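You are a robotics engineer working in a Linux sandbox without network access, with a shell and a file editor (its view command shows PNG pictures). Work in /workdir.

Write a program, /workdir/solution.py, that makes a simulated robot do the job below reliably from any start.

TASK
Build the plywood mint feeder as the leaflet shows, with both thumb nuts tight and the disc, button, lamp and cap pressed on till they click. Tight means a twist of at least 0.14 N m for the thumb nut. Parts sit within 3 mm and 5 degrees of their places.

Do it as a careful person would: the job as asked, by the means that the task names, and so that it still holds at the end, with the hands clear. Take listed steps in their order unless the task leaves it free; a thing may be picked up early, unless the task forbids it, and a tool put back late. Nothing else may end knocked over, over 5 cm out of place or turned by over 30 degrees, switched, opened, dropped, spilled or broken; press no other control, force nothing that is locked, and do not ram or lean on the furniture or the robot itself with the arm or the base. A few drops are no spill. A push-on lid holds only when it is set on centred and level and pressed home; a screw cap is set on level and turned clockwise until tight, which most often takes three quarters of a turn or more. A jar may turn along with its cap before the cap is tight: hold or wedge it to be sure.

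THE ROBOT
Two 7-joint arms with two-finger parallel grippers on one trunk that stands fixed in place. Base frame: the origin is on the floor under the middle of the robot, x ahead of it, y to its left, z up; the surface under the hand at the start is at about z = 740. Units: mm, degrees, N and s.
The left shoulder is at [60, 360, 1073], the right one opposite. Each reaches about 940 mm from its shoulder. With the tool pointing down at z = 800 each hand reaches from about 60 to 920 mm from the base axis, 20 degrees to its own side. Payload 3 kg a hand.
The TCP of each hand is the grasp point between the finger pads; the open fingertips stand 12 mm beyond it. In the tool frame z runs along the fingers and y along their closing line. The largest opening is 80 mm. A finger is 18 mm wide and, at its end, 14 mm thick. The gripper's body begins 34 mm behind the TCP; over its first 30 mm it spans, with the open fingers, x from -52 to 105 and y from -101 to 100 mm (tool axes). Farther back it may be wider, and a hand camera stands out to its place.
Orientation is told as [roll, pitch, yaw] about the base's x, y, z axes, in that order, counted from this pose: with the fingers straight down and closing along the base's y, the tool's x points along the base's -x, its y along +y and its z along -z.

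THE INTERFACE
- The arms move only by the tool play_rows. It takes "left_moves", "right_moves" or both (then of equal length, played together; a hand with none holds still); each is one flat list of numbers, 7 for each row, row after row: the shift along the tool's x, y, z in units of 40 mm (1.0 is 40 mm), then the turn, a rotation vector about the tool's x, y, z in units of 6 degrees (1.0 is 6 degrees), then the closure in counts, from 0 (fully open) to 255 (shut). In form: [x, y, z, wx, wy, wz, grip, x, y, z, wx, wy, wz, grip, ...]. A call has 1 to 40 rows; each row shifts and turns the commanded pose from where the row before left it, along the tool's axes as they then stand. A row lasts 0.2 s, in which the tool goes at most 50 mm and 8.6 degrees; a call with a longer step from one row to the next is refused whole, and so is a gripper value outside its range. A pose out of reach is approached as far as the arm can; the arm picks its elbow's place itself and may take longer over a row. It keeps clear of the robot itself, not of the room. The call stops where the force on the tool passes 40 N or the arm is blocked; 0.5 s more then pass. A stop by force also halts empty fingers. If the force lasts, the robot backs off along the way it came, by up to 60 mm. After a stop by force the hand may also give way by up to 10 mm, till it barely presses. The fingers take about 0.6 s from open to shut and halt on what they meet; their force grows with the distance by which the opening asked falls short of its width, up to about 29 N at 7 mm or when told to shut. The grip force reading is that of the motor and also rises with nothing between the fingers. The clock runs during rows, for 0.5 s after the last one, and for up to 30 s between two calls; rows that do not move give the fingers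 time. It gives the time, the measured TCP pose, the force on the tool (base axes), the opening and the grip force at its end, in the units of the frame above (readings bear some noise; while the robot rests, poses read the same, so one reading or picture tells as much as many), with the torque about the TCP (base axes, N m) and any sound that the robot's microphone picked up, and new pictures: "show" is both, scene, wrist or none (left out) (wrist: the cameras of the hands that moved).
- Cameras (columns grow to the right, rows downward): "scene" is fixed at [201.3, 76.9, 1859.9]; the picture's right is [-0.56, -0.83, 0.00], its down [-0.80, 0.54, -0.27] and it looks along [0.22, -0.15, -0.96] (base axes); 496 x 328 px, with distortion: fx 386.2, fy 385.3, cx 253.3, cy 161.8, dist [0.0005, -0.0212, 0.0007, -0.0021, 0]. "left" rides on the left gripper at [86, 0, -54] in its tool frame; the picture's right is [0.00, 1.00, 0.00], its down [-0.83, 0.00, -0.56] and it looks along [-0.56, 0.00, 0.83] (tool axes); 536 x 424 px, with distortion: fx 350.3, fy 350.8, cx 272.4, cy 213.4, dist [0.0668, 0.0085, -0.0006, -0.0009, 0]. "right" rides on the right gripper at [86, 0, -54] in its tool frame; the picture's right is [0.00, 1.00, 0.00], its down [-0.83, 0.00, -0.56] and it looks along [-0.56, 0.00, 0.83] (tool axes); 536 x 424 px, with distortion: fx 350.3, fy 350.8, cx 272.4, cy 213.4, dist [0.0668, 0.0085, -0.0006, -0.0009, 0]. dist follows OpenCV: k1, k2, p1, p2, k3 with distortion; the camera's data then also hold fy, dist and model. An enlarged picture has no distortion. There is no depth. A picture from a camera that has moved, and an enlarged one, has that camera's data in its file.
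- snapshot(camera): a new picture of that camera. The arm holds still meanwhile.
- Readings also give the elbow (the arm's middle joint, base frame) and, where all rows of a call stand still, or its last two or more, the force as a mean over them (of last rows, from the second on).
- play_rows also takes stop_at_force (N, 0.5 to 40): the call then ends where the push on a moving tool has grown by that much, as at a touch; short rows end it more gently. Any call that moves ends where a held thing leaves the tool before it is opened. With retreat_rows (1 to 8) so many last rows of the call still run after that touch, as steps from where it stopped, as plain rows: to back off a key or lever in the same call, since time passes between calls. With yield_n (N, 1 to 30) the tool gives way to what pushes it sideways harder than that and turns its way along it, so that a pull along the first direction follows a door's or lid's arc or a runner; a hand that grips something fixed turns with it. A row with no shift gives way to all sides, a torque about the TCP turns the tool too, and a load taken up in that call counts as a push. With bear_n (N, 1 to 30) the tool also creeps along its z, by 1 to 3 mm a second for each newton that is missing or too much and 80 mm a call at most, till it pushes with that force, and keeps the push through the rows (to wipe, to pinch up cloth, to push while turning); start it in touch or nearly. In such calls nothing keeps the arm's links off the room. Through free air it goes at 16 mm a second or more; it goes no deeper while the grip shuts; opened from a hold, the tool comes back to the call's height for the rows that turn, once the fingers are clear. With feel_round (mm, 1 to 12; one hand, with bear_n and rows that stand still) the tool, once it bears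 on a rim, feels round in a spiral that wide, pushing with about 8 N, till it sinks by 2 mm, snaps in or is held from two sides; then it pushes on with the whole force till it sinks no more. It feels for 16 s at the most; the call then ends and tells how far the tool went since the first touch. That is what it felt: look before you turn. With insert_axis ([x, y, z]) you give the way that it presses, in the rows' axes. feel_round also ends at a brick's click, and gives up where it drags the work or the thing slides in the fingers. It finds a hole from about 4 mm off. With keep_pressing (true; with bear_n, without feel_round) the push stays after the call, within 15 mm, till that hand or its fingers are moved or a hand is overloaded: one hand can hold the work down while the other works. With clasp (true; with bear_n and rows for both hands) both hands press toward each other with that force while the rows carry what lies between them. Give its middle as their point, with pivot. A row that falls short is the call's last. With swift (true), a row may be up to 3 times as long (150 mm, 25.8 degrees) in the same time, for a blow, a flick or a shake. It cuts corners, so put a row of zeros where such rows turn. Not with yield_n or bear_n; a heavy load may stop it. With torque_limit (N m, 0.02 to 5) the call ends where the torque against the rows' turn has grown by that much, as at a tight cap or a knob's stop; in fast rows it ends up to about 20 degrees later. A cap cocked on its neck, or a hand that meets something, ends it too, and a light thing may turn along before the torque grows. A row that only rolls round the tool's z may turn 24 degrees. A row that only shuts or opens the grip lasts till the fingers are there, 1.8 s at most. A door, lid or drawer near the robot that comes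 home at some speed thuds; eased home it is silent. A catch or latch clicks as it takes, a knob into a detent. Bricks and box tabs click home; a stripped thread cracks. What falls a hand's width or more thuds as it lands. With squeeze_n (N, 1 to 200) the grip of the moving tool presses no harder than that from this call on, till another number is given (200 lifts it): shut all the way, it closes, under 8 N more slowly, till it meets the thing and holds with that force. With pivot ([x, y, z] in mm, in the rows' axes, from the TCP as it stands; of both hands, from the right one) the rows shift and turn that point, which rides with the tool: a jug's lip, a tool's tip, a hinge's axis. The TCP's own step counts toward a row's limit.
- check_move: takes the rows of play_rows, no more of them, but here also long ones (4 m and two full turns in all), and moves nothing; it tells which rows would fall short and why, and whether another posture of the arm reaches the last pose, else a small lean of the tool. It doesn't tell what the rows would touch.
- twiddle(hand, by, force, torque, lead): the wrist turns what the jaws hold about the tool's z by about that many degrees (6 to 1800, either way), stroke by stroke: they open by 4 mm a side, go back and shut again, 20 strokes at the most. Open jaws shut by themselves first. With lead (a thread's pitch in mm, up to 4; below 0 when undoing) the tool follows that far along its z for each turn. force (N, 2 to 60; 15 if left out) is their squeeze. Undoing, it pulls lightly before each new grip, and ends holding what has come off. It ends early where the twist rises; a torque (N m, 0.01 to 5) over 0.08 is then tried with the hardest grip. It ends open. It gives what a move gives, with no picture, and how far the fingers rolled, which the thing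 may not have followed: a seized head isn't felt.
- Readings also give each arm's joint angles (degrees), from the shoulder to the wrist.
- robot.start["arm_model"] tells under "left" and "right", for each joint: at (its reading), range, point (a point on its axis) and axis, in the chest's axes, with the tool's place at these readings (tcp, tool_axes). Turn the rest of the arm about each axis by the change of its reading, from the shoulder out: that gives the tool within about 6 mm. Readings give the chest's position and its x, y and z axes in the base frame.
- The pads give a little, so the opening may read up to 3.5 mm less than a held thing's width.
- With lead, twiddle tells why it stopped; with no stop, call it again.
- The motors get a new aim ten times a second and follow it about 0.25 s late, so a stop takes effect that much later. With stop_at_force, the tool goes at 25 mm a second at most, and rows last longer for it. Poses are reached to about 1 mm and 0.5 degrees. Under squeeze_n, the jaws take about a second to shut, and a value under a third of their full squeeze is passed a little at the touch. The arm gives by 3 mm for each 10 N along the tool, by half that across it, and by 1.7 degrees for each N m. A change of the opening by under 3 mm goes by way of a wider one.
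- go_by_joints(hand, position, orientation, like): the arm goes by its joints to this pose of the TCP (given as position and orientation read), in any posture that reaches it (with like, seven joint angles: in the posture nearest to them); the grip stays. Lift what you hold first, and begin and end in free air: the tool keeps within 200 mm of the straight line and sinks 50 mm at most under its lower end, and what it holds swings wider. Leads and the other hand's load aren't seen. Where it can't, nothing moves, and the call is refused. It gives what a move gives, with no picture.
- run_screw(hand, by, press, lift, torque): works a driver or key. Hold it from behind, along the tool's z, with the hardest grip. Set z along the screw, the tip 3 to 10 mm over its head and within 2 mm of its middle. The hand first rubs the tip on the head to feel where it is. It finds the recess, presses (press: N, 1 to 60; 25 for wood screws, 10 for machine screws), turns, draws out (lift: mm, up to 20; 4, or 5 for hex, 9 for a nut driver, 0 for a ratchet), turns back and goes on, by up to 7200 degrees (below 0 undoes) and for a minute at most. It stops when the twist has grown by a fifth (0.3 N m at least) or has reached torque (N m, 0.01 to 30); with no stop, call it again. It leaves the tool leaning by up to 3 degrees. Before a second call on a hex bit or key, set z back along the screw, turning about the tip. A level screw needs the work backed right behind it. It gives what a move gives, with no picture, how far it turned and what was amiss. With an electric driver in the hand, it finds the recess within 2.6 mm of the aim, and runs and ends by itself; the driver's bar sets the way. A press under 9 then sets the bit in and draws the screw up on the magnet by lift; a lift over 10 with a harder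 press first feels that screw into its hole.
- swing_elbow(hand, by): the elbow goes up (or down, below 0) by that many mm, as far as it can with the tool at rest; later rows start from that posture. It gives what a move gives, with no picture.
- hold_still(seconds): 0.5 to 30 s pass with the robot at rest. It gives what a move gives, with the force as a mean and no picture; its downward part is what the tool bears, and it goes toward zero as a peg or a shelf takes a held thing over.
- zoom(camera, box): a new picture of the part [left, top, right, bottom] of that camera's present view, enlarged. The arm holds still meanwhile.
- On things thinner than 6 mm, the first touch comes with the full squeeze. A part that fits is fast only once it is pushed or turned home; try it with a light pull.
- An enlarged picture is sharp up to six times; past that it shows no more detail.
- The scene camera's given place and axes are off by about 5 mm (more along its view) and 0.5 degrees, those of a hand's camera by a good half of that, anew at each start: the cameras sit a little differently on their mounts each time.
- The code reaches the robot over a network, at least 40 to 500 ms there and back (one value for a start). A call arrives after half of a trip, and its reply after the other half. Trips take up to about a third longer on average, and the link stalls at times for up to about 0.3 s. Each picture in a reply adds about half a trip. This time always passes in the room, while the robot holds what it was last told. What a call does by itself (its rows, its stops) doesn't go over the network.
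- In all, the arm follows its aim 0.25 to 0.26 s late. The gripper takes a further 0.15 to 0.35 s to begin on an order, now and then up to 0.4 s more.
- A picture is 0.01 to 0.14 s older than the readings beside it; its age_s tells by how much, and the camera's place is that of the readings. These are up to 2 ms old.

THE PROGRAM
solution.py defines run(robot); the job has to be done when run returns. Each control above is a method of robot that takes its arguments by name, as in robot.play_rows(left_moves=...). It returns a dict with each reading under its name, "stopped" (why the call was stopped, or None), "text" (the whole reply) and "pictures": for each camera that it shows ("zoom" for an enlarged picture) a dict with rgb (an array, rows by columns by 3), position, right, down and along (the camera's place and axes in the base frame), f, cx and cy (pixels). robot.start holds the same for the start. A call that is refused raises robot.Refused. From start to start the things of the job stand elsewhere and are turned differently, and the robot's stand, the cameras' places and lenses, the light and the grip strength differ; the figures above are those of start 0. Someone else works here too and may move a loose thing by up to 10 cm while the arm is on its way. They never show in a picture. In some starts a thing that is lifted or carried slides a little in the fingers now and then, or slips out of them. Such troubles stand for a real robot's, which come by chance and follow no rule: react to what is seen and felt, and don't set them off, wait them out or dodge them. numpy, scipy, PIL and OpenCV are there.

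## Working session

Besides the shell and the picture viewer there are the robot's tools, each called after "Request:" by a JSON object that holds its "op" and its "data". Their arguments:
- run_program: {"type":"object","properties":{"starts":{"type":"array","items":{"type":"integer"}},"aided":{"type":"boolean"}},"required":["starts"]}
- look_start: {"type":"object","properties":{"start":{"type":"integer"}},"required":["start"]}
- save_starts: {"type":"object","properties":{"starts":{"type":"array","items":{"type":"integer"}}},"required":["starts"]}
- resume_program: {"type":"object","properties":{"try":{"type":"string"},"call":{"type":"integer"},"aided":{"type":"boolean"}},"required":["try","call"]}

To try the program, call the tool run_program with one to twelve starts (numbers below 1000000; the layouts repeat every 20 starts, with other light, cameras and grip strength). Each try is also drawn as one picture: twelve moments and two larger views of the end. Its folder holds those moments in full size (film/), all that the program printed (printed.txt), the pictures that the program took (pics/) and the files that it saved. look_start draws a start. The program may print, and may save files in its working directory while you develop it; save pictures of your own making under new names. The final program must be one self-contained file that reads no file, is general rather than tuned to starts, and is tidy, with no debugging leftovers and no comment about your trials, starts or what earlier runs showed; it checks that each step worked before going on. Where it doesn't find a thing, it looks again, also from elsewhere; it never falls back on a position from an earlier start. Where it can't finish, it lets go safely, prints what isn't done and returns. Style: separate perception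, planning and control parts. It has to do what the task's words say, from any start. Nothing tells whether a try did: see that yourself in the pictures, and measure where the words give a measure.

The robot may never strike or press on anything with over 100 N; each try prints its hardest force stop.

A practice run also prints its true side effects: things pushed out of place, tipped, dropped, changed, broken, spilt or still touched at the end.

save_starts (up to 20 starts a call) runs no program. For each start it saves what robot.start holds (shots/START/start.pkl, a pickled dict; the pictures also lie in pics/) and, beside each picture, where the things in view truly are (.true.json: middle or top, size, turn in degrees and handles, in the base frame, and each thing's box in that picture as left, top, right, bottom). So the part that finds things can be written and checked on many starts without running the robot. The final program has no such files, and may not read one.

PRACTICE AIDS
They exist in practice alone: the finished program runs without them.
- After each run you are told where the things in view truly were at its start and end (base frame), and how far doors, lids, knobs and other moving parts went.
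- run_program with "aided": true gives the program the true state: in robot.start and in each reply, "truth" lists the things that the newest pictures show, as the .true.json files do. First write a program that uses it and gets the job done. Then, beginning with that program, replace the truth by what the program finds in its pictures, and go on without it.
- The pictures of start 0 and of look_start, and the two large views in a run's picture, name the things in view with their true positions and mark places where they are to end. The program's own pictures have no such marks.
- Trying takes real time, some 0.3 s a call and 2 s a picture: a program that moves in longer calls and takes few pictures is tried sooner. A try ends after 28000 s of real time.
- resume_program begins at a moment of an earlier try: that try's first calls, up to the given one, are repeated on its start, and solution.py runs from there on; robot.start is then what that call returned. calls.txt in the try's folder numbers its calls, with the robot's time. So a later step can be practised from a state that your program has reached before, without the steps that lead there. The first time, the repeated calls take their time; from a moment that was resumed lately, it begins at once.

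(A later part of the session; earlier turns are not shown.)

Request:
{"op": "run_program", "data": {"starts": [120,121,122,123,124,125,126,127,128,129,130,131]}}

```text
start 120: the program ran to its end; ended at 1079 s after 523 calls; force stops 0; side effects: none; picture: runs/028_start120/film.png
truly, at the start (base frame, mm): feeder base middle [480.0, -39.0, 751.0], turned -94.0 degrees; side wall middle [370.0, 175.0, 790.0], turned -90.0 degrees; cross brace middle [338.0, 305.0, 758.0], turned -90.0 degrees; side wall middle [370.0, 125.0, 790.0], turned -90.0 degrees; cross brace middle [382.0, 305.0, 758.0], turned -90.0 degrees; servo plate middle [460.0, 305.0, 759.0], turned -90.0 degrees; controller board middle [489.0, 150.0, 756.0], turned -101.0 degrees; block battery middle [524.0, 308.0, 749.0], turned 94.0 degrees; catch dish middle [624.0, -6.0, 750.0], turned -93.0 degrees; hopper bridge middle [332.0, -40.0, 759.0], turned 0.0 degrees; feeder deck middle [385.0, -290.0, 785.0], turned -90.0 degrees; servo middle [455.0, -452.0, 766.0], turned -151.0 degrees; spacer middle [649.0, -255.0, 752.0], turned 100.0 degrees; spacer middle [289.0, -86.0, 752.0], turned 11.0 degrees; hopper tube middle [628.0, -367.0, 782.0], turned 48.0 degrees; start button middle [632.0, -434.0, 756.0], turned -32.0 degrees
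truly, at the end (base frame, mm): feeder base middle [480.0, -39.0, 751.0], turned -94.0 degrees; side wall middle [483.0, 11.0, 791.0], turned 86.0 degrees; side wall middle [476.0, -89.0, 791.0], turned -94.0 degrees; block battery middle [484.0, 38.0, 756.0], turned -94.0 degrees; catch dish middle [445.0, -27.0, 757.0], turned 84.0 degrees; hopper bridge middle [478.0, -66.0, 866.0], turned -94.0 degrees; feeder deck middle [480.0, -39.0, 855.0], turned -94.0 degrees; hopper tube middle [478.0, -66.0, 887.0], turned 103.0 degrees; start button middle [453.0, -111.0, 836.0], turned -51.0 degrees; pilot lamp middle [497.0, -114.0, 836.0], turned 64.0 degrees; thumb nut middle [535.0, -69.0, 876.0], turned -56.0 degrees; thumb nut middle [421.0, -62.0, 876.0], turned -85.0 degrees; pocket disc middle [481.0, -29.0, 848.0], turned -94.0 degrees; hopper cap middle [478.0, -66.0, 928.0], turned 75.0 degrees
Taking up the wall again: the wall has left the left hand.
Taking up the disc again: the disc has left the left hand.
The feeder is built.

start 121: the program ran to its end; ended at 978 s after 466 calls; force stops 0; side effects: none; picture: runs/028_start121/film.png
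truly, at the start (base frame, mm): feeder base middle [520.0, 10.0, 751.0], turned -90.0 degrees; side wall middle [420.0, 225.0, 790.0], turned -90.0 degrees; cross brace middle [388.0, 355.0, 758.0], turned -90.0 degrees; side wall middle [420.0, 175.0, 790.0], turned -90.0 degrees; cross brace middle [432.0, 355.0, 758.0], turned -90.0 degrees; servo plate middle [510.0, 355.0, 759.0], turned -90.0 degrees; controller board middle [537.0, 206.0, 756.0], turned -92.0 degrees; block battery middle [641.0, 352.0, 749.0], turned -59.0 degrees; catch dish middle [658.0, 62.0, 750.0], turned -171.0 degrees; hopper bridge middle [382.0, 10.0, 759.0], turned 0.0 degrees; feeder deck middle [435.0, -240.0, 785.0], turned -90.0 degrees; servo middle [564.0, -413.0, 750.0], turned 28.0 degrees; spacer middle [339.0, -210.0, 752.0], turned 51.0 degrees; spacer middle [479.0, -398.0, 752.0], turned 164.0 degrees; hopper tube middle [677.0, -113.0, 782.0], turned -51.0 degrees; start button middle [370.0, -111.0, 769.0], turned -49.0 degrees
truly, at the end (base frame, mm): side wall middle [520.0, 60.0, 791.0], turned -90.0 degrees; hopper bridge middle [519.0, -16.0, 866.0], turned 89.0 degrees; feeder deck middle [519.0, 11.0, 855.0], turned -91.0 degrees; hopper tube middle [519.0, -15.0, 887.0], turned -145.0 degrees; start button middle [497.0, -62.0, 836.0], turned -159.0 degrees; thumb nut middle [576.0, -16.0, 876.0], turned -34.0 degrees; thumb nut middle [462.0, -15.0, 876.0], turned 97.0 degrees; pocket disc middle [519.0, 20.0, 848.0], turned -89.0 degrees; hopper cap middle [519.0, -15.0, 928.0], turned -151.0 degrees
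The feeder is built.

start 122: the program ran to its end; ended at 973 s after 497 calls; force stops 0; side effects: none; picture: runs/028_start122/film.png
truly, at the start (base frame, mm): feeder base middle [631.0, -45.0, 751.0], turned -91.0 degrees; side wall middle [520.0, 175.0, 790.0], turned -90.0 degrees; cross brace middle [488.0, 305.0, 758.0], turned -90.0 degrees; side wall middle [520.0, 125.0, 790.0], turned -90.0 degrees; cross brace middle [532.0, 305.0, 758.0], turned -90.0 degrees; servo plate middle [610.0, 305.0, 759.0], turned -90.0 degrees; controller board middle [818.0, 275.0, 746.0], turned -138.0 degrees; block battery middle [685.0, 246.0, 749.0], turned -64.0 degrees; catch dish middle [774.0, -47.0, 750.0], turned -115.0 degrees; hopper bridge middle [482.0, -40.0, 759.0], turned 0.0 degrees; feeder deck middle [535.0, -290.0, 785.0], turned -90.0 degrees; servo middle [653.0, -521.0, 766.0], turned -5.0 degrees; spacer middle [631.0, -462.0, 752.0], turned 94.0 degrees; spacer middle [763.0, -474.0, 752.0], turned 122.0 degrees; hopper tube middle [841.0, -260.0, 782.0], turned 178.0 degrees; start button middle [801.0, -321.0, 756.0], turned -179.0 degrees
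truly, at the end (base frame, mm): feeder base middle [630.0, -46.0, 751.0], turned -90.0 degrees; side wall middle [631.0, 4.0, 791.0], turned -90.0 degrees; side wall middle [630.0, -96.0, 791.0], turned -90.0 degrees; hopper bridge middle [631.0, -72.0, 866.0], turned 90.0 degrees; feeder deck middle [631.0, -46.0, 855.0], turned -90.0 degrees; hopper tube middle [631.0, -73.0, 887.0], turned 145.0 degrees; start button middle [608.0, -119.0, 836.0], turned -157.0 degrees; pilot lamp middle [652.0, -119.0, 836.0], turned -170.0 degrees; thumb nut middle [574.0, -72.0, 876.0], turned 141.0 degrees; thumb nut middle [688.0, -72.0, 876.0], turned -87.0 degrees; pocket disc middle [631.0, -37.0, 848.0], turned -90.0 degrees; hopper cap middle [631.0, -73.0, 928.0], turned -153.0 degrees
Taking up the dish again: the dish has left the right hand.
Taking up the battery again: the battery has left the left hand.
Taking up the spacer again: the spacer has left the right hand.
The feeder is built.

start 123: the program ran to its end; ended at 1078 s after 514 calls; force stops 0; side effects: none; picture: runs/028_start123/film.png
truly, at the start (base frame, mm): feeder base middle [511.0, -73.0, 751.0], turned -92.0 degrees; side wall middle [420.0, 125.0, 790.0], turned -90.0 degrees; cross brace middle [388.0, 255.0, 758.0], turned -90.0 degrees; side wall middle [420.0, 75.0, 790.0], turned -90.0 degrees; cross brace middle [432.0, 255.0, 758.0], turned -90.0 degrees; servo plate middle [510.0, 255.0, 759.0], turned -90.0 degrees; controller board middle [556.0, 119.0, 756.0], turned 89.0 degrees; block battery middle [600.0, 333.0, 749.0], turned 80.0 degrees; catch dish middle [678.0, 222.0, 750.0], turned 107.0 degrees; hopper bridge middle [382.0, -90.0,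 759.0], turned 0.0 degrees; feeder deck middle [435.0, -340.0, 785.0], turned -90.0 degrees; servo middle [731.0, -332.0, 766.0], turned -139.0 degrees; spacer middle [353.0, -480.0, 752.0], turned 124.0 degrees; spacer middle [654.0, -213.0, 752.0], turned -46.0 degrees; hopper tube middle [662.0, -69.0, 782.0], turned -141.0 degrees; start button middle [540.0, -512.0, 756.0], turned 126.0 degrees
truly, at the end (base frame, mm): feeder base middle [511.0, -73.0, 751.0], turned -92.0 degrees; side wall middle [512.0, -23.0, 791.0], turned 88.0 degrees; side wall middle [509.0, -123.0, 791.0], turned -92.0 degrees; catch dish middle [475.0, -62.0, 757.0], turned 39.0 degrees; hopper bridge middle [509.0, -98.0, 866.0], turned -92.0 degrees; feeder deck middle [510.0, -73.0, 855.0], turned -92.0 degrees; hopper tube middle [510.0, -98.0, 887.0], turned 5.0 degrees; start button middle [486.0, -145.0, 836.0], turned -6.0 degrees; pilot lamp middle [530.0, -146.0, 836.0], turned -123.0 degrees; thumb nut middle [566.0, -100.0, 876.0], turned -54.0 degrees; thumb nut middle [453.0, -97.0, 876.0], turned 93.0 degrees; pocket disc middle [511.0, -62.0, 848.0], turned -91.0 degrees; hopper cap middle [510.0, -98.0, 928.0], turned -68.0 degrees
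Taking up the battery again: the battery has left the left hand.
Taking up the brace again: the brace has left the left hand.
Taking up the nut again: the nut has left the right hand.
The feeder is built.

start 124: the program ran to its end; ended at 1155 s after 574 calls; force stops 0; side effects: none; picture: runs/028_start124/film.png
truly, at the start (base frame, mm): feeder base middle [420.0, -40.0, 751.0], turned -90.0 degrees; side wall middle [320.0, 175.0, 790.0], turned -90.0 degrees; cross brace middle [288.0, 305.0, 758.0], turned -90.0 degrees; side wall middle [320.0, 125.0, 790.0], turned -90.0 degrees; cross brace middle [332.0, 305.0, 758.0], turned -90.0 degrees; servo plate middle [410.0, 305.0, 759.0], turned -90.0 degrees; controller board middle [441.0, 147.0, 756.0], turned -93.0 degrees; block battery middle [562.0, 33.0, 749.0], turned -162.0 degrees; catch dish middle [276.0, -159.0, 750.0], turned 4.0 degrees; hopper bridge middle [282.0, -40.0, 759.0], turned 0.0 degrees; feeder deck middle [335.0, -290.0, 785.0], turned -90.0 degrees; servo middle [358.0, -473.0, 766.0], turned 21.0 degrees; spacer middle [476.0, -371.0, 757.0], turned 163.0 degrees; spacer middle [436.0, -451.0, 752.0], turned 45.0 degrees; hopper tube middle [541.0, -33.0, 782.0], turned 158.0 degrees; start button middle [563.0, -259.0, 756.0], turned 97.0 degrees
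truly, at the end (base frame, mm): feeder base middle [416.0, -35.0, 751.0], turned -90.0 degrees; side wall middle [416.0, 15.0, 791.0], turned 90.0 degrees; side wall middle [415.0, -85.0, 791.0], turned -90.0 degrees; catch dish middle [381.0, -25.0, 757.0], turned 6.0 degrees; hopper bridge middle [415.0, -61.0, 866.0], turned -91.0 degrees; feeder deck middle [416.0, -35.0, 855.0], turned -90.0 degrees; hopper tube middle [415.0, -61.0, 887.0], turned 46.0 degrees; start button middle [393.0, -108.0, 836.0], turned 52.0 degrees; pilot lamp middle [437.0, -108.0, 836.0], turned 28.0 degrees; thumb nut middle [358.0, -60.0, 876.0], turned 34.0 degrees; thumb nut middle [472.0, -61.0, 876.0], turned 33.0 degrees; pocket disc middle [416.0, -25.0, 848.0], turned -90.0 degrees; hopper cap middle [415.0, -61.0, 928.0], turned -115.0 degrees
Taking up the lamp again: the lamp does not lie as it was first seen.
Taking up the lamp again: the lamp does not lie as it was first seen.
The feeder is built.

start 125: the program ran to its end; ended at 1376 s after 608 calls; force stops 0; side effects: none; picture: runs/028_start125/film.png
truly, at the start (base frame, mm): feeder base middle [463.0, 76.0, 751.0], turned -90.0 degrees; side wall middle [370.0, 275.0, 790.0], turned -90.0 degrees; cross brace middle [338.0, 405.0, 758.0], turned -90.0 degrees; side wall middle [370.0, 225.0, 790.0], turned -90.0 degrees; cross brace middle [382.0, 405.0, 758.0], turned -90.0 degrees; servo plate middle [460.0, 405.0, 759.0], turned -90.0 degrees; controller board middle [493.0, 251.0, 756.0], turned -90.0 degrees; block battery middle [567.0, 389.0, 749.0], turned -128.0 degrees; catch dish middle [686.0, 373.0, 750.0], turned 81.0 degrees; hopper bridge middle [332.0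, 60.0, 759.0], turned 0.0 degrees; feeder deck middle [385.0, -190.0, 785.0], turned -90.0 degrees; servo middle [720.0, -347.0, 766.0], turned -133.0 degrees; spacer middle [686.0, -210.0, 752.0], turned -43.0 degrees; spacer middle [583.0, -210.0, 752.0], turned -120.0 degrees; hopper tube middle [593.0, 71.0, 782.0], turned -76.0 degrees; start button middle [402.0, -70.0, 756.0], turned -77.0 degrees
truly, at the end (base frame, mm): feeder base middle [463.0, 76.0, 751.0], turned -90.0 degrees; side wall middle [463.0, 126.0, 791.0], turned 90.0 degrees; side wall middle [463.0, 26.0, 791.0], turned -90.0 degrees; block battery middle [464.0, 154.0, 756.0], turned -90.0 degrees; hopper bridge middle [462.0, 50.0, 866.0], turned -91.0 degrees; feeder deck middle [463.0, 76.0, 855.0], turned -90.0 degrees; spacer middle [406.0, 51.0, 850.0], turned -105.0 degrees; spacer middle [520.0, 50.0, 850.0], turned 122.0 degrees; hopper tube middle [462.0, 50.0, 887.0], turned 133.0 degrees; start button middle [441.0, 3.0, 836.0], turned -147.0 degrees; pilot lamp middle [485.0, 3.0, 836.0], turned -42.0 degrees; thumb nut middle [406.0, 50.0, 876.0], turned 70.0 degrees; thumb nut middle [520.0, 50.0, 876.0], turned -11.0 degrees; pocket disc middle [463.0, 86.0, 848.0], turned -89.0 degrees; hopper cap middle [462.0, 50.0, 928.0], turned -116.0 degrees
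Taking up the servo again: the servo has left the right hand.
Taking up the servo again: the servo is not where it was.
Taking up the lamp again: the lamp does not lie as it was first seen.
Taking up the disc again: the fingers do not close on the disc as they should.
Taking up the disc again: the disc does not lie as it was first seen.
Taking up the spacer again: the spacer has left the right hand.
The feeder is built.

start 126: the program ran to its end; ended at 1186 s after 504 calls; force stops 0; side effects: none; picture: runs/028_start126/film.png
truly, at the start (base frame, mm): feeder base middle [462.0, -38.0, 751.0], turned -79.0 degrees; side wall middle [370.0, 175.0, 790.0], turned -90.0 degrees; cross brace middle [338.0, 305.0, 758.0], turned -90.0 degrees; side wall middle [370.0, 125.0, 790.0], turned -90.0 degrees; servo plate middle [460.0, 305.0, 759.0], turned -90.0 degrees; controller board middle [494.0, 145.0, 756.0], turned -82.0 degrees; block battery middle [659.0, 314.0, 749.0], turned -93.0 degrees; catch dish middle [611.0, 52.0, 750.0], turned -167.0 degrees; hopper bridge middle [332.0, -40.0, 759.0], turned 0.0 degrees; feeder deck middle [385.0, -290.0, 785.0], turned -90.0 degrees; servo middle [712.0, -233.0, 766.0], turned -130.0 degrees; spacer middle [408.0, -444.0, 752.0], turned -21.0 degrees; spacer middle [650.0, -294.0, 752.0], turned -144.0 degrees; hopper tube middle [535.0, 277.0, 782.0], turned 170.0 degrees; start button middle [613.0, -168.0, 756.0], turned 171.0 degrees; pilot lamp middle [607.0, -352.0, 749.0], turned 91.0 degrees
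truly, at the end (base frame, mm): feeder base middle [462.0, -32.0, 751.0], turned -79.0 degrees; side wall middle [452.0, 17.0, 791.0], turned 101.0 degrees; side wall middle [471.0, -81.0, 791.0], turned -79.0 degrees; catch dish middle [425.0, -30.0, 757.0], turned -151.0 degrees; hopper bridge middle [466.0, -58.0, 866.0], turned -79.0 degrees; feeder deck middle [462.0, -32.0, 855.0], turned -79.0 degrees; hopper tube middle [466.0, -57.0, 887.0], turned 160.0 degrees; start button middle [454.0, -108.0, 836.0], turned 32.0 degrees; pilot lamp middle [497.0, -99.0, 836.0], turned -152.0 degrees; thumb nut middle [522.0, -46.0, 876.0], turned 39.0 degrees; thumb nut middle [411.0, -68.0, 876.0], turned 153.0 degrees; pocket disc middle [460.0, -23.0, 848.0], turned -79.0 degrees; hopper cap middle [466.0, -57.0, 928.0], turned 72.0 degrees
Taking up the lamp again: stopped in row 5 (right hand): the arm was blocked (forearm on something outside); the commanded pose is now the measured one.
Taking up the lamp again: the lamp does not lie as it was first seen.
The feeder is built.

start 127: the program ran to its end; ended at 1031 s after 538 calls; force stops 0; side effects: none; picture: runs/028_start127/film.png
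truly, at the start (base frame, mm): feeder base middle [431.0, -12.0, 751.0], turned -88.0 degrees; side wall middle [320.0, 225.0, 790.0], turned -90.0 degrees; cross brace middle [288.0, 355.0, 758.0], turned -90.0 degrees; side wall middle [320.0, 175.0, 790.0], turned -90.0 degrees; cross brace middle [332.0, 355.0, 758.0], turned -90.0 degrees; servo plate middle [410.0, 355.0, 759.0], turned -90.0 degrees; controller board middle [532.0, 316.0, 746.0], turned -180.0 degrees; block battery middle [481.0, 419.0, 749.0], turned 127.0 degrees; catch dish middle [589.0, -11.0, 750.0], turned -97.0 degrees; hopper bridge middle [282.0, 10.0, 759.0], turned 0.0 degrees; feeder deck middle [335.0, -240.0, 785.0], turned -90.0 degrees; servo middle [231.0, -166.0, 766.0], turned -112.0 degrees; spacer middle [611.0, -171.0, 752.0], turned 73.0 degrees; spacer middle [601.0, -300.0, 752.0], turned -128.0 degrees; hopper tube middle [586.0, -102.0, 782.0], turned -137.0 degrees; start button middle [549.0, -165.0, 756.0], turned 107.0 degrees
truly, at the end (base frame, mm): feeder base middle [431.0, -13.0, 751.0], turned -88.0 degrees; side wall middle [429.0, 38.0, 791.0], turned -88.0 degrees; side wall middle [432.0, -62.0, 791.0], turned -88.0 degrees; catch dish middle [395.0, -3.0, 757.0], turned 44.0 degrees; hopper bridge middle [431.0, -38.0, 866.0], turned -89.0 degrees; feeder deck middle [430.0, -12.0, 855.0], turned -88.0 degrees; hopper tube middle [430.0, -38.0, 887.0], turned -101.0 degrees; start button middle [410.0, -86.0, 836.0], turned -170.0 degrees; pilot lamp middle [454.0, -84.0, 836.0], turned -55.0 degrees; thumb nut middle [374.0, -40.0, 876.0], turned -150.0 degrees; thumb nut middle [488.0, -36.0, 876.0], turned -134.0 degrees; pocket disc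 middle [430.0, -2.0, 848.0], turned -89.0 degrees; hopper cap middle [430.0, -38.0, 928.0], turned 96.0 degrees
Taking up the spacer again: the fingers do not close on the spacer as they should.
Taking up the spacer again: the spacer does not lie as it was first seen.
The feeder is built.

start 128: the program ran to its end; ended at 1049 s after 467 calls; force stops 0; side effects: none; picture: runs/028_start128/film.png
truly, at the start (base frame, mm): feeder base middle [497.0, -112.0, 751.0], turned 108.0 degrees; side wall middle [370.0, 125.0, 790.0], turned -90.0 degrees; cross brace middle [338.0, 255.0, 758.0], turned -90.0 degrees; side wall middle [370.0, 75.0, 790.0], turned -90.0 degrees; cross brace middle [382.0, 255.0, 758.0], turned -90.0 degrees; servo plate middle [460.0, 255.0, 759.0], turned -90.0 degrees; controller board middle [310.0, 24.0, 746.0], turned -10.0 degrees; block battery middle [569.0, 307.0, 749.0], turned 142.0 degrees; catch dish middle [557.0, 220.0, 750.0], turned 157.0 degrees; hopper bridge middle [332.0, -90.0, 759.0], turned 0.0 degrees; feeder deck middle [385.0, -340.0, 785.0], turned -90.0 degrees; servo middle [482.0, 60.0, 766.0], turned 176.0 degrees; spacer middle [684.0, -434.0, 752.0], turned 122.0 degrees; spacer middle [288.0, -249.0, 752.0], turned -63.0 degrees; hopper tube middle [635.0, -309.0, 782.0], turned -90.0 degrees; start button middle [636.0, -434.0, 756.0], turned -63.0 degrees
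truly, at the end (base frame, mm): feeder base middle [495.0, -111.0, 751.0], turned 109.0 degrees; side wall middle [479.0, -64.0, 791.0], turned 109.0 degrees; hopper bridge middle [487.0, -87.0, 866.0], turned -72.0 degrees; feeder deck middle [495.0, -111.0, 855.0], turned 108.0 degrees; hopper tube middle [488.0, -87.0, 887.0], turned -142.0 degrees; start button middle [493.0, -35.0, 836.0], turned -46.0 degrees; pilot lamp middle [451.0, -49.0, 836.0], turned -66.0 degrees; thumb nut middle [541.0, -69.0, 876.0], turned 85.0 degrees; thumb nut middle [433.0, -105.0, 876.0], turned -152.0 degrees; pocket disc middle [499.0, -121.0, 848.0], turned 109.0 degrees; hopper cap middle [488.0, -87.0, 928.0], turned 14.0 degrees
Taking up the dish again: the dish has left the left hand.
The feeder is built.

start 129: the program ran to its end; ended at 1168 s after 475 calls; force stops 0; side effects: none; picture: runs/028_start129/film.png
truly, at the start (base frame, mm): feeder base middle [529.0, 27.0, 751.0], turned -94.0 degrees; side wall middle [420.0, 225.0, 790.0], turned -90.0 degrees; cross brace middle [388.0, 355.0, 758.0], turned -90.0 degrees; side wall middle [420.0, 175.0, 790.0], turned -90.0 degrees; cross brace middle [432.0, 355.0, 758.0], turned -90.0 degrees; servo plate middle [510.0, 355.0, 759.0], turned -90.0 degrees; controller board middle [536.0, 196.0, 756.0], turned -87.0 degrees; block battery middle [710.0, 367.0, 749.0], turned -75.0 degrees; catch dish middle [673.0, 78.0, 750.0], turned -87.0 degrees; hopper bridge middle [382.0, 10.0, 759.0], turned 0.0 degrees; feeder deck middle [435.0, -240.0, 785.0], turned -90.0 degrees; servo middle [553.0, -411.0, 750.0], turned 173.0 degrees; spacer middle [538.0, -157.0, 752.0],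 turned 45.0 degrees; spacer middle [425.0, -11.0, 752.0], turned 91.0 degrees; hopper tube middle [649.0, -87.0, 782.0], turned 15.0 degrees; start button middle [384.0, -100.0, 756.0], turned 31.0 degrees
truly, at the end (base frame, mm): feeder base middle [529.0, 27.0, 751.0], turned -94.0 degrees; side wall middle [533.0, 77.0, 791.0], turned -95.0 degrees; side wall middle [525.0, -22.0, 791.0], turned -95.0 degrees; catch dish middle [493.0, 40.0, 757.0], turned 73.0 degrees; hopper bridge middle [526.0, 2.0, 866.0], turned 85.0 degrees; feeder deck middle [529.0, 28.0, 855.0], turned -95.0 degrees; hopper tube middle [526.0, 2.0, 887.0], turned -57.0 degrees; start button middle [501.0, -43.0, 836.0], turned 21.0 degrees; pilot lamp middle [545.0, -47.0, 836.0], turned -105.0 degrees; thumb nut middle [583.0, -3.0, 876.0], turned -57.0 degrees; thumb nut middle [470.0, 6.0, 876.0], turned 32.0 degrees; pocket disc middle [530.0, 37.0, 848.0], turned -95.0 degrees; hopper cap middle [526.0, 2.0, 928.0], turned -13.0 degrees
The feeder is built.

start 130: the program ran to its end; ended at 1190 s after 540 calls; force stops 0; side effects: none; picture: runs/028_start130/film.png
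truly, at the start (base frame, mm): feeder base middle [626.0, -28.0, 751.0], turned -95.0 degrees; side wall middle [520.0, 175.0, 790.0], turned -90.0 degrees; cross brace middle [488.0, 305.0, 758.0], turned -90.0 degrees; side wall middle [520.0, 125.0, 790.0], turned -90.0 degrees; cross brace middle [532.0, 305.0, 758.0], turned -90.0 degrees; servo plate middle [610.0, 305.0, 759.0], turned -90.0 degrees; controller board middle [645.0, 157.0, 756.0], turned -97.0 degrees; block battery middle [764.0, 316.0, 749.0], turned -120.0 degrees; catch dish middle [765.0, 50.0, 750.0], turned -18.0 degrees; hopper bridge middle [482.0, -40.0, 759.0], turned 0.0 degrees; feeder deck middle [535.0, -290.0, 785.0], turned -90.0 degrees; servo middle [775.0, -387.0, 766.0], turned -68.0 degrees; spacer middle [635.0, -204.0, 752.0], turned -12.0 degrees; spacer middle [744.0, -442.0, 752.0], turned 28.0 degrees; hopper tube middle [769.0, -175.0, 782.0], turned 104.0 degrees; start button middle [702.0, -454.0, 756.0], turned 62.0 degrees
truly, at the end (base frame, mm): feeder base middle [626.0, -28.0, 751.0], turned -96.0 degrees; side wall middle [631.0, 22.0, 791.0], turned -96.0 degrees; side wall middle [621.0, -78.0, 791.0], turned -96.0 degrees; hopper bridge middle [624.0, -54.0, 866.0], turned 84.0 degrees; feeder deck middle [627.0, -28.0, 855.0], turned -96.0 degrees; spacer middle [680.0, -60.0, 850.0], turned 154.0 degrees; hopper tube middle [623.0, -54.0, 887.0], turned -111.0 degrees; start button middle [597.0, -98.0, 836.0], turned -150.0 degrees; pilot lamp middle [641.0, -103.0, 836.0], turned -130.0 degrees; thumb nut middle [681.0, -60.0, 876.0], turned -169.0 degrees; thumb nut middle [567.0, -48.0, 876.0], turned -83.0 degrees; pocket disc middle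 [627.0, -18.0, 848.0], turned -95.0 degrees; hopper cap middle [623.0, -54.0, 928.0], turned 82.0 degrees
The feeder is built.

start 131: the program ran to its end; ended at 1179 s after 485 calls; force stops 0; side effects: none; picture: runs/028_start131/film.png
truly, at the start (base frame, mm): feeder base middle [428.0, -91.0, 751.0], turned -96.0 degrees; side wall middle [320.0, 125.0, 790.0], turned -90.0 degrees; cross brace middle [288.0, 255.0, 758.0], turned -90.0 degrees; side wall middle [320.0, 75.0, 790.0], turned -90.0 degrees; cross brace middle [332.0, 255.0, 758.0], turned -90.0 degrees; servo plate middle [410.0, 255.0, 759.0], turned -90.0 degrees; controller board middle [440.0, 101.0, 756.0], turned -90.0 degrees; block battery middle [562.0, 256.0, 749.0], turned 44.0 degrees; catch dish middle [565.0, -10.0, 750.0], turned 166.0 degrees; hopper bridge middle [282.0, -90.0, 759.0], turned 0.0 degrees; feeder deck middle [335.0, -340.0, 785.0], turned -90.0 degrees; servo middle [258.0, -207.0, 766.0], turned -176.0 degrees; spacer middle [220.0, -247.0, 752.0], turned -74.0 degrees; spacer middle [690.0, -416.0, 752.0], turned -79.0 degrees; hopper tube middle [558.0, -145.0, 782.0], turned 22.0 degrees; start button middle [563.0, -524.0, 756.0], turned -98.0 degrees
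truly, at the end (base frame, mm): feeder base middle [428.0, -92.0, 751.0], turned -95.0 degrees; side wall middle [433.0, -42.0, 791.0], turned 84.0 degrees; side wall middle [423.0, -142.0, 791.0], turned -96.0 degrees; controller board middle [462.0, -94.0, 763.0], turned -96.0 degrees; catch dish middle [393.0, -78.0, 757.0], turned 21.0 degrees; hopper bridge middle [426.0, -118.0, 866.0], turned -96.0 degrees; feeder deck middle [428.0, -92.0, 855.0], turned -96.0 degrees; spacer middle [482.0, -124.0, 850.0], turned -6.0 degrees; hopper tube middle [426.0, -118.0, 887.0], turned 7.0 degrees; start button middle [399.0, -162.0, 836.0], turned 120.0 degrees; pilot lamp middle [443.0, -167.0, 836.0], turned -160.0 degrees; thumb nut middle [369.0, -112.0, 876.0], turned 53.0 degrees; thumb nut middle [482.0, -124.0, 876.0], turned 151.0 degrees; pocket disc middle [429.0, -81.0, 848.0], turned -96.0 degrees; hopper cap middle [426.0, -118.0, 928.0], turned -67.0 degrees
Taking up the nut again: the nut has left the right hand.
The feeder is built.
```

```bash
cd /workdir; cmp solution.py bak/solution_028.py && echo same; ls runs/028_start126 runs/028_start126/film; ls runs/028_start126/pics | wc -l; ls runs/028_start126/pics | tail -4; head -c 1500 runs/028_start126/calls.txt; grep -n -i "blocked" runs/028_start126/calls.txt | cut -c1-300
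```

```text
same
runs/028_start126:
calls.txt
film
film.png
pics
printed.txt
solution.py

runs/028_start126/film:
00_0s.png
01_43s.png
02_106s.png
03_152s.png
04_214s.png
05_309s.png
06_386s.png
07_529s.png
08_732s.png
09_905s.png
10_1065s.png
11_1186s.png
224
548_right.json
548_right.png
555_right.json
555_right.png
1 2.9 s play_rows
2 5.8 s play_rows
3 8.8 s play_rows
4 12.3 s play_rows
5 15.3 s play_rows
6 18.2 s play_rows
7 27.4 s play_rows
8 30.2 s play_rows
9 30.6 s snapshot
10 35.1 s play_rows
11 35.5 s snapshot
12 39.3 s play_rows
13 39.6 s snapshot
14 43.0 s play_rows
15 43.3 s snapshot
16 50.5 s play_rows
17 55.6 s play_rows
18 55.9 s snapshot
19 60.5 s play_rows
20 60.8 s snapshot
21 64.2 s play_rows
22 64.5 s snapshot
23 68.5 s play_rows
24 68.8 s snapshot
25 92.7 s play_rows
26 93.0 s snapshot
27 105.7 s check_move
28 109.4 s play_rows
29 109.7 s snapshot
30 112.7 s play_rows
31 115.3 s play_rows
32 116.9 s play_rows
33 119.0 s play_rows
34 126.8 s play_rows
35 127.1 s zoom
36 129.7 s play_rows
37 130.7 s play_rows
38 133.8 s play_rows
39 135.3 s play_rows
40 137.3 s play_rows
41 142.2 s play_rows
42 142.5 s check_move
43 148.9 s play_rows
44 149.2 s snapshot
45 152.3 s play_rows
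46 154.9 s play_rows
47 156.9 s play_rows
48 158.9 s play_rows
49 161.9 s play_rows
50 162.2 s zoom
51 162.8 s snapshot
52 165.8 s play_rows
53 167.0 s play_rows
54 169.1 s play_rows
55 170.5 s play_rows
56 172.6 s play_rows
57 172.9 s snapshot
58 173.9 s check_move
59 178.1 s play_rows
60 180.4 s play_rows
61 180.7 s snapshot
62 183.7 s play_rows
63 186.3 s play_rows
64 187.6 s play_rows
65 189.5 s play_rows
66 191.5 s play_rows
67 195.8 s play_rows
68 196.1 s zoom
69 196.7 s snapshot
70 199.6 s play_rows
71 201.3 s play_rows
72 202.3 s play_rows
73 203.4 s play_rows
74 204.4 s play_rows
75 206.0 s 
```

View /workdir/runs/028_start126/film.png

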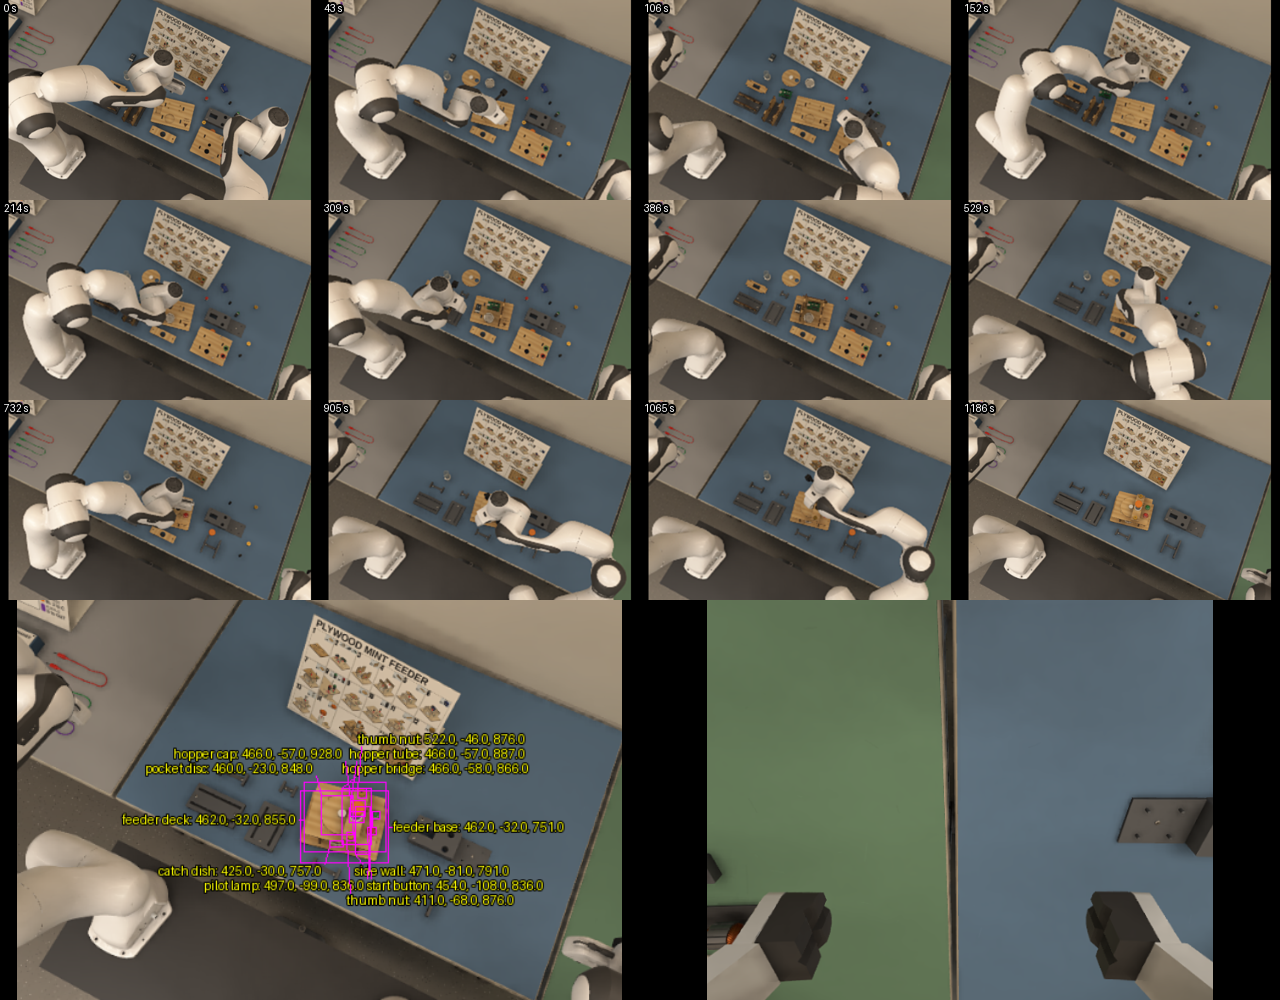

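```bash
cd /workdir && ls && cmp solution.py bak/solution_028.py && echo same && wc -l solution.py src/*.py && ls runs | tail -30
```

```text
__pycache__
bak
cal.pkl
colours.pkl
core.py
core0.py
dbg.py
dev.py
drops.py
e1.py
e10.py
e2.py
e3.py
e4.py
e5.py
e6.py
e7.py
e8.py
e9.py
ed.py
exp0.py
ins.py
lg.py
lib0.py
lq.py
meas.py
mk.py
mont.py
ms.py
o1.txt
o2.txt
p1.txt
p2.txt
pics
rg.py
runs
sh.py
shots
sl.py
solution.py
src
start0
stress.py
sv.py
t1.py
t10.py
t11.py
t12.py
t13.py
t14.py
t15.py
t16.py
t17.py
t18.py
t19.py
t2.py
t20.py
t21.py
t22.py
t23.py
t24.py
t25.py
t26.py
t27.py
t28.py
t29.py
t3.py
t30.py
t31.py
t32.py
t33.py
t34.py
t35.py
t36.py
t37.py
t38.py
t39.py
t4.py
t40.py
t41.py
t42.py
t43.py
t44.py
t45.py
t46.py
t47.py
t48.py
t49.py
t5.py
t50.py
t51.py
t52.py
t53.py
t6.py
t7.py
t8.py
t9.py
v
vw.py
same
  2636 solution.py
   194 src/a_geometry.py
   274 src/b_models.py
   254 src/c_perception.py
   392 src/d_search.py
   229 src/e_scene.py
   577 src/f_planning.py
   316 src/g_control.py
   400 src/h_task.py
  5272 total
026_start81
026_start85
026_start86
026_start88
026_start89
026_start91
026_start94
026_start97
027_start101
027_start104
027_start105
027_start109
027_start111
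027_start112
027_start113
027_start114
027_start115
027_start117
028_start120
028_start121
028_start122
028_start123
028_start124
028_start125
028_start126
028_start127
028_start128
028_start129
028_start130
028_start131
```

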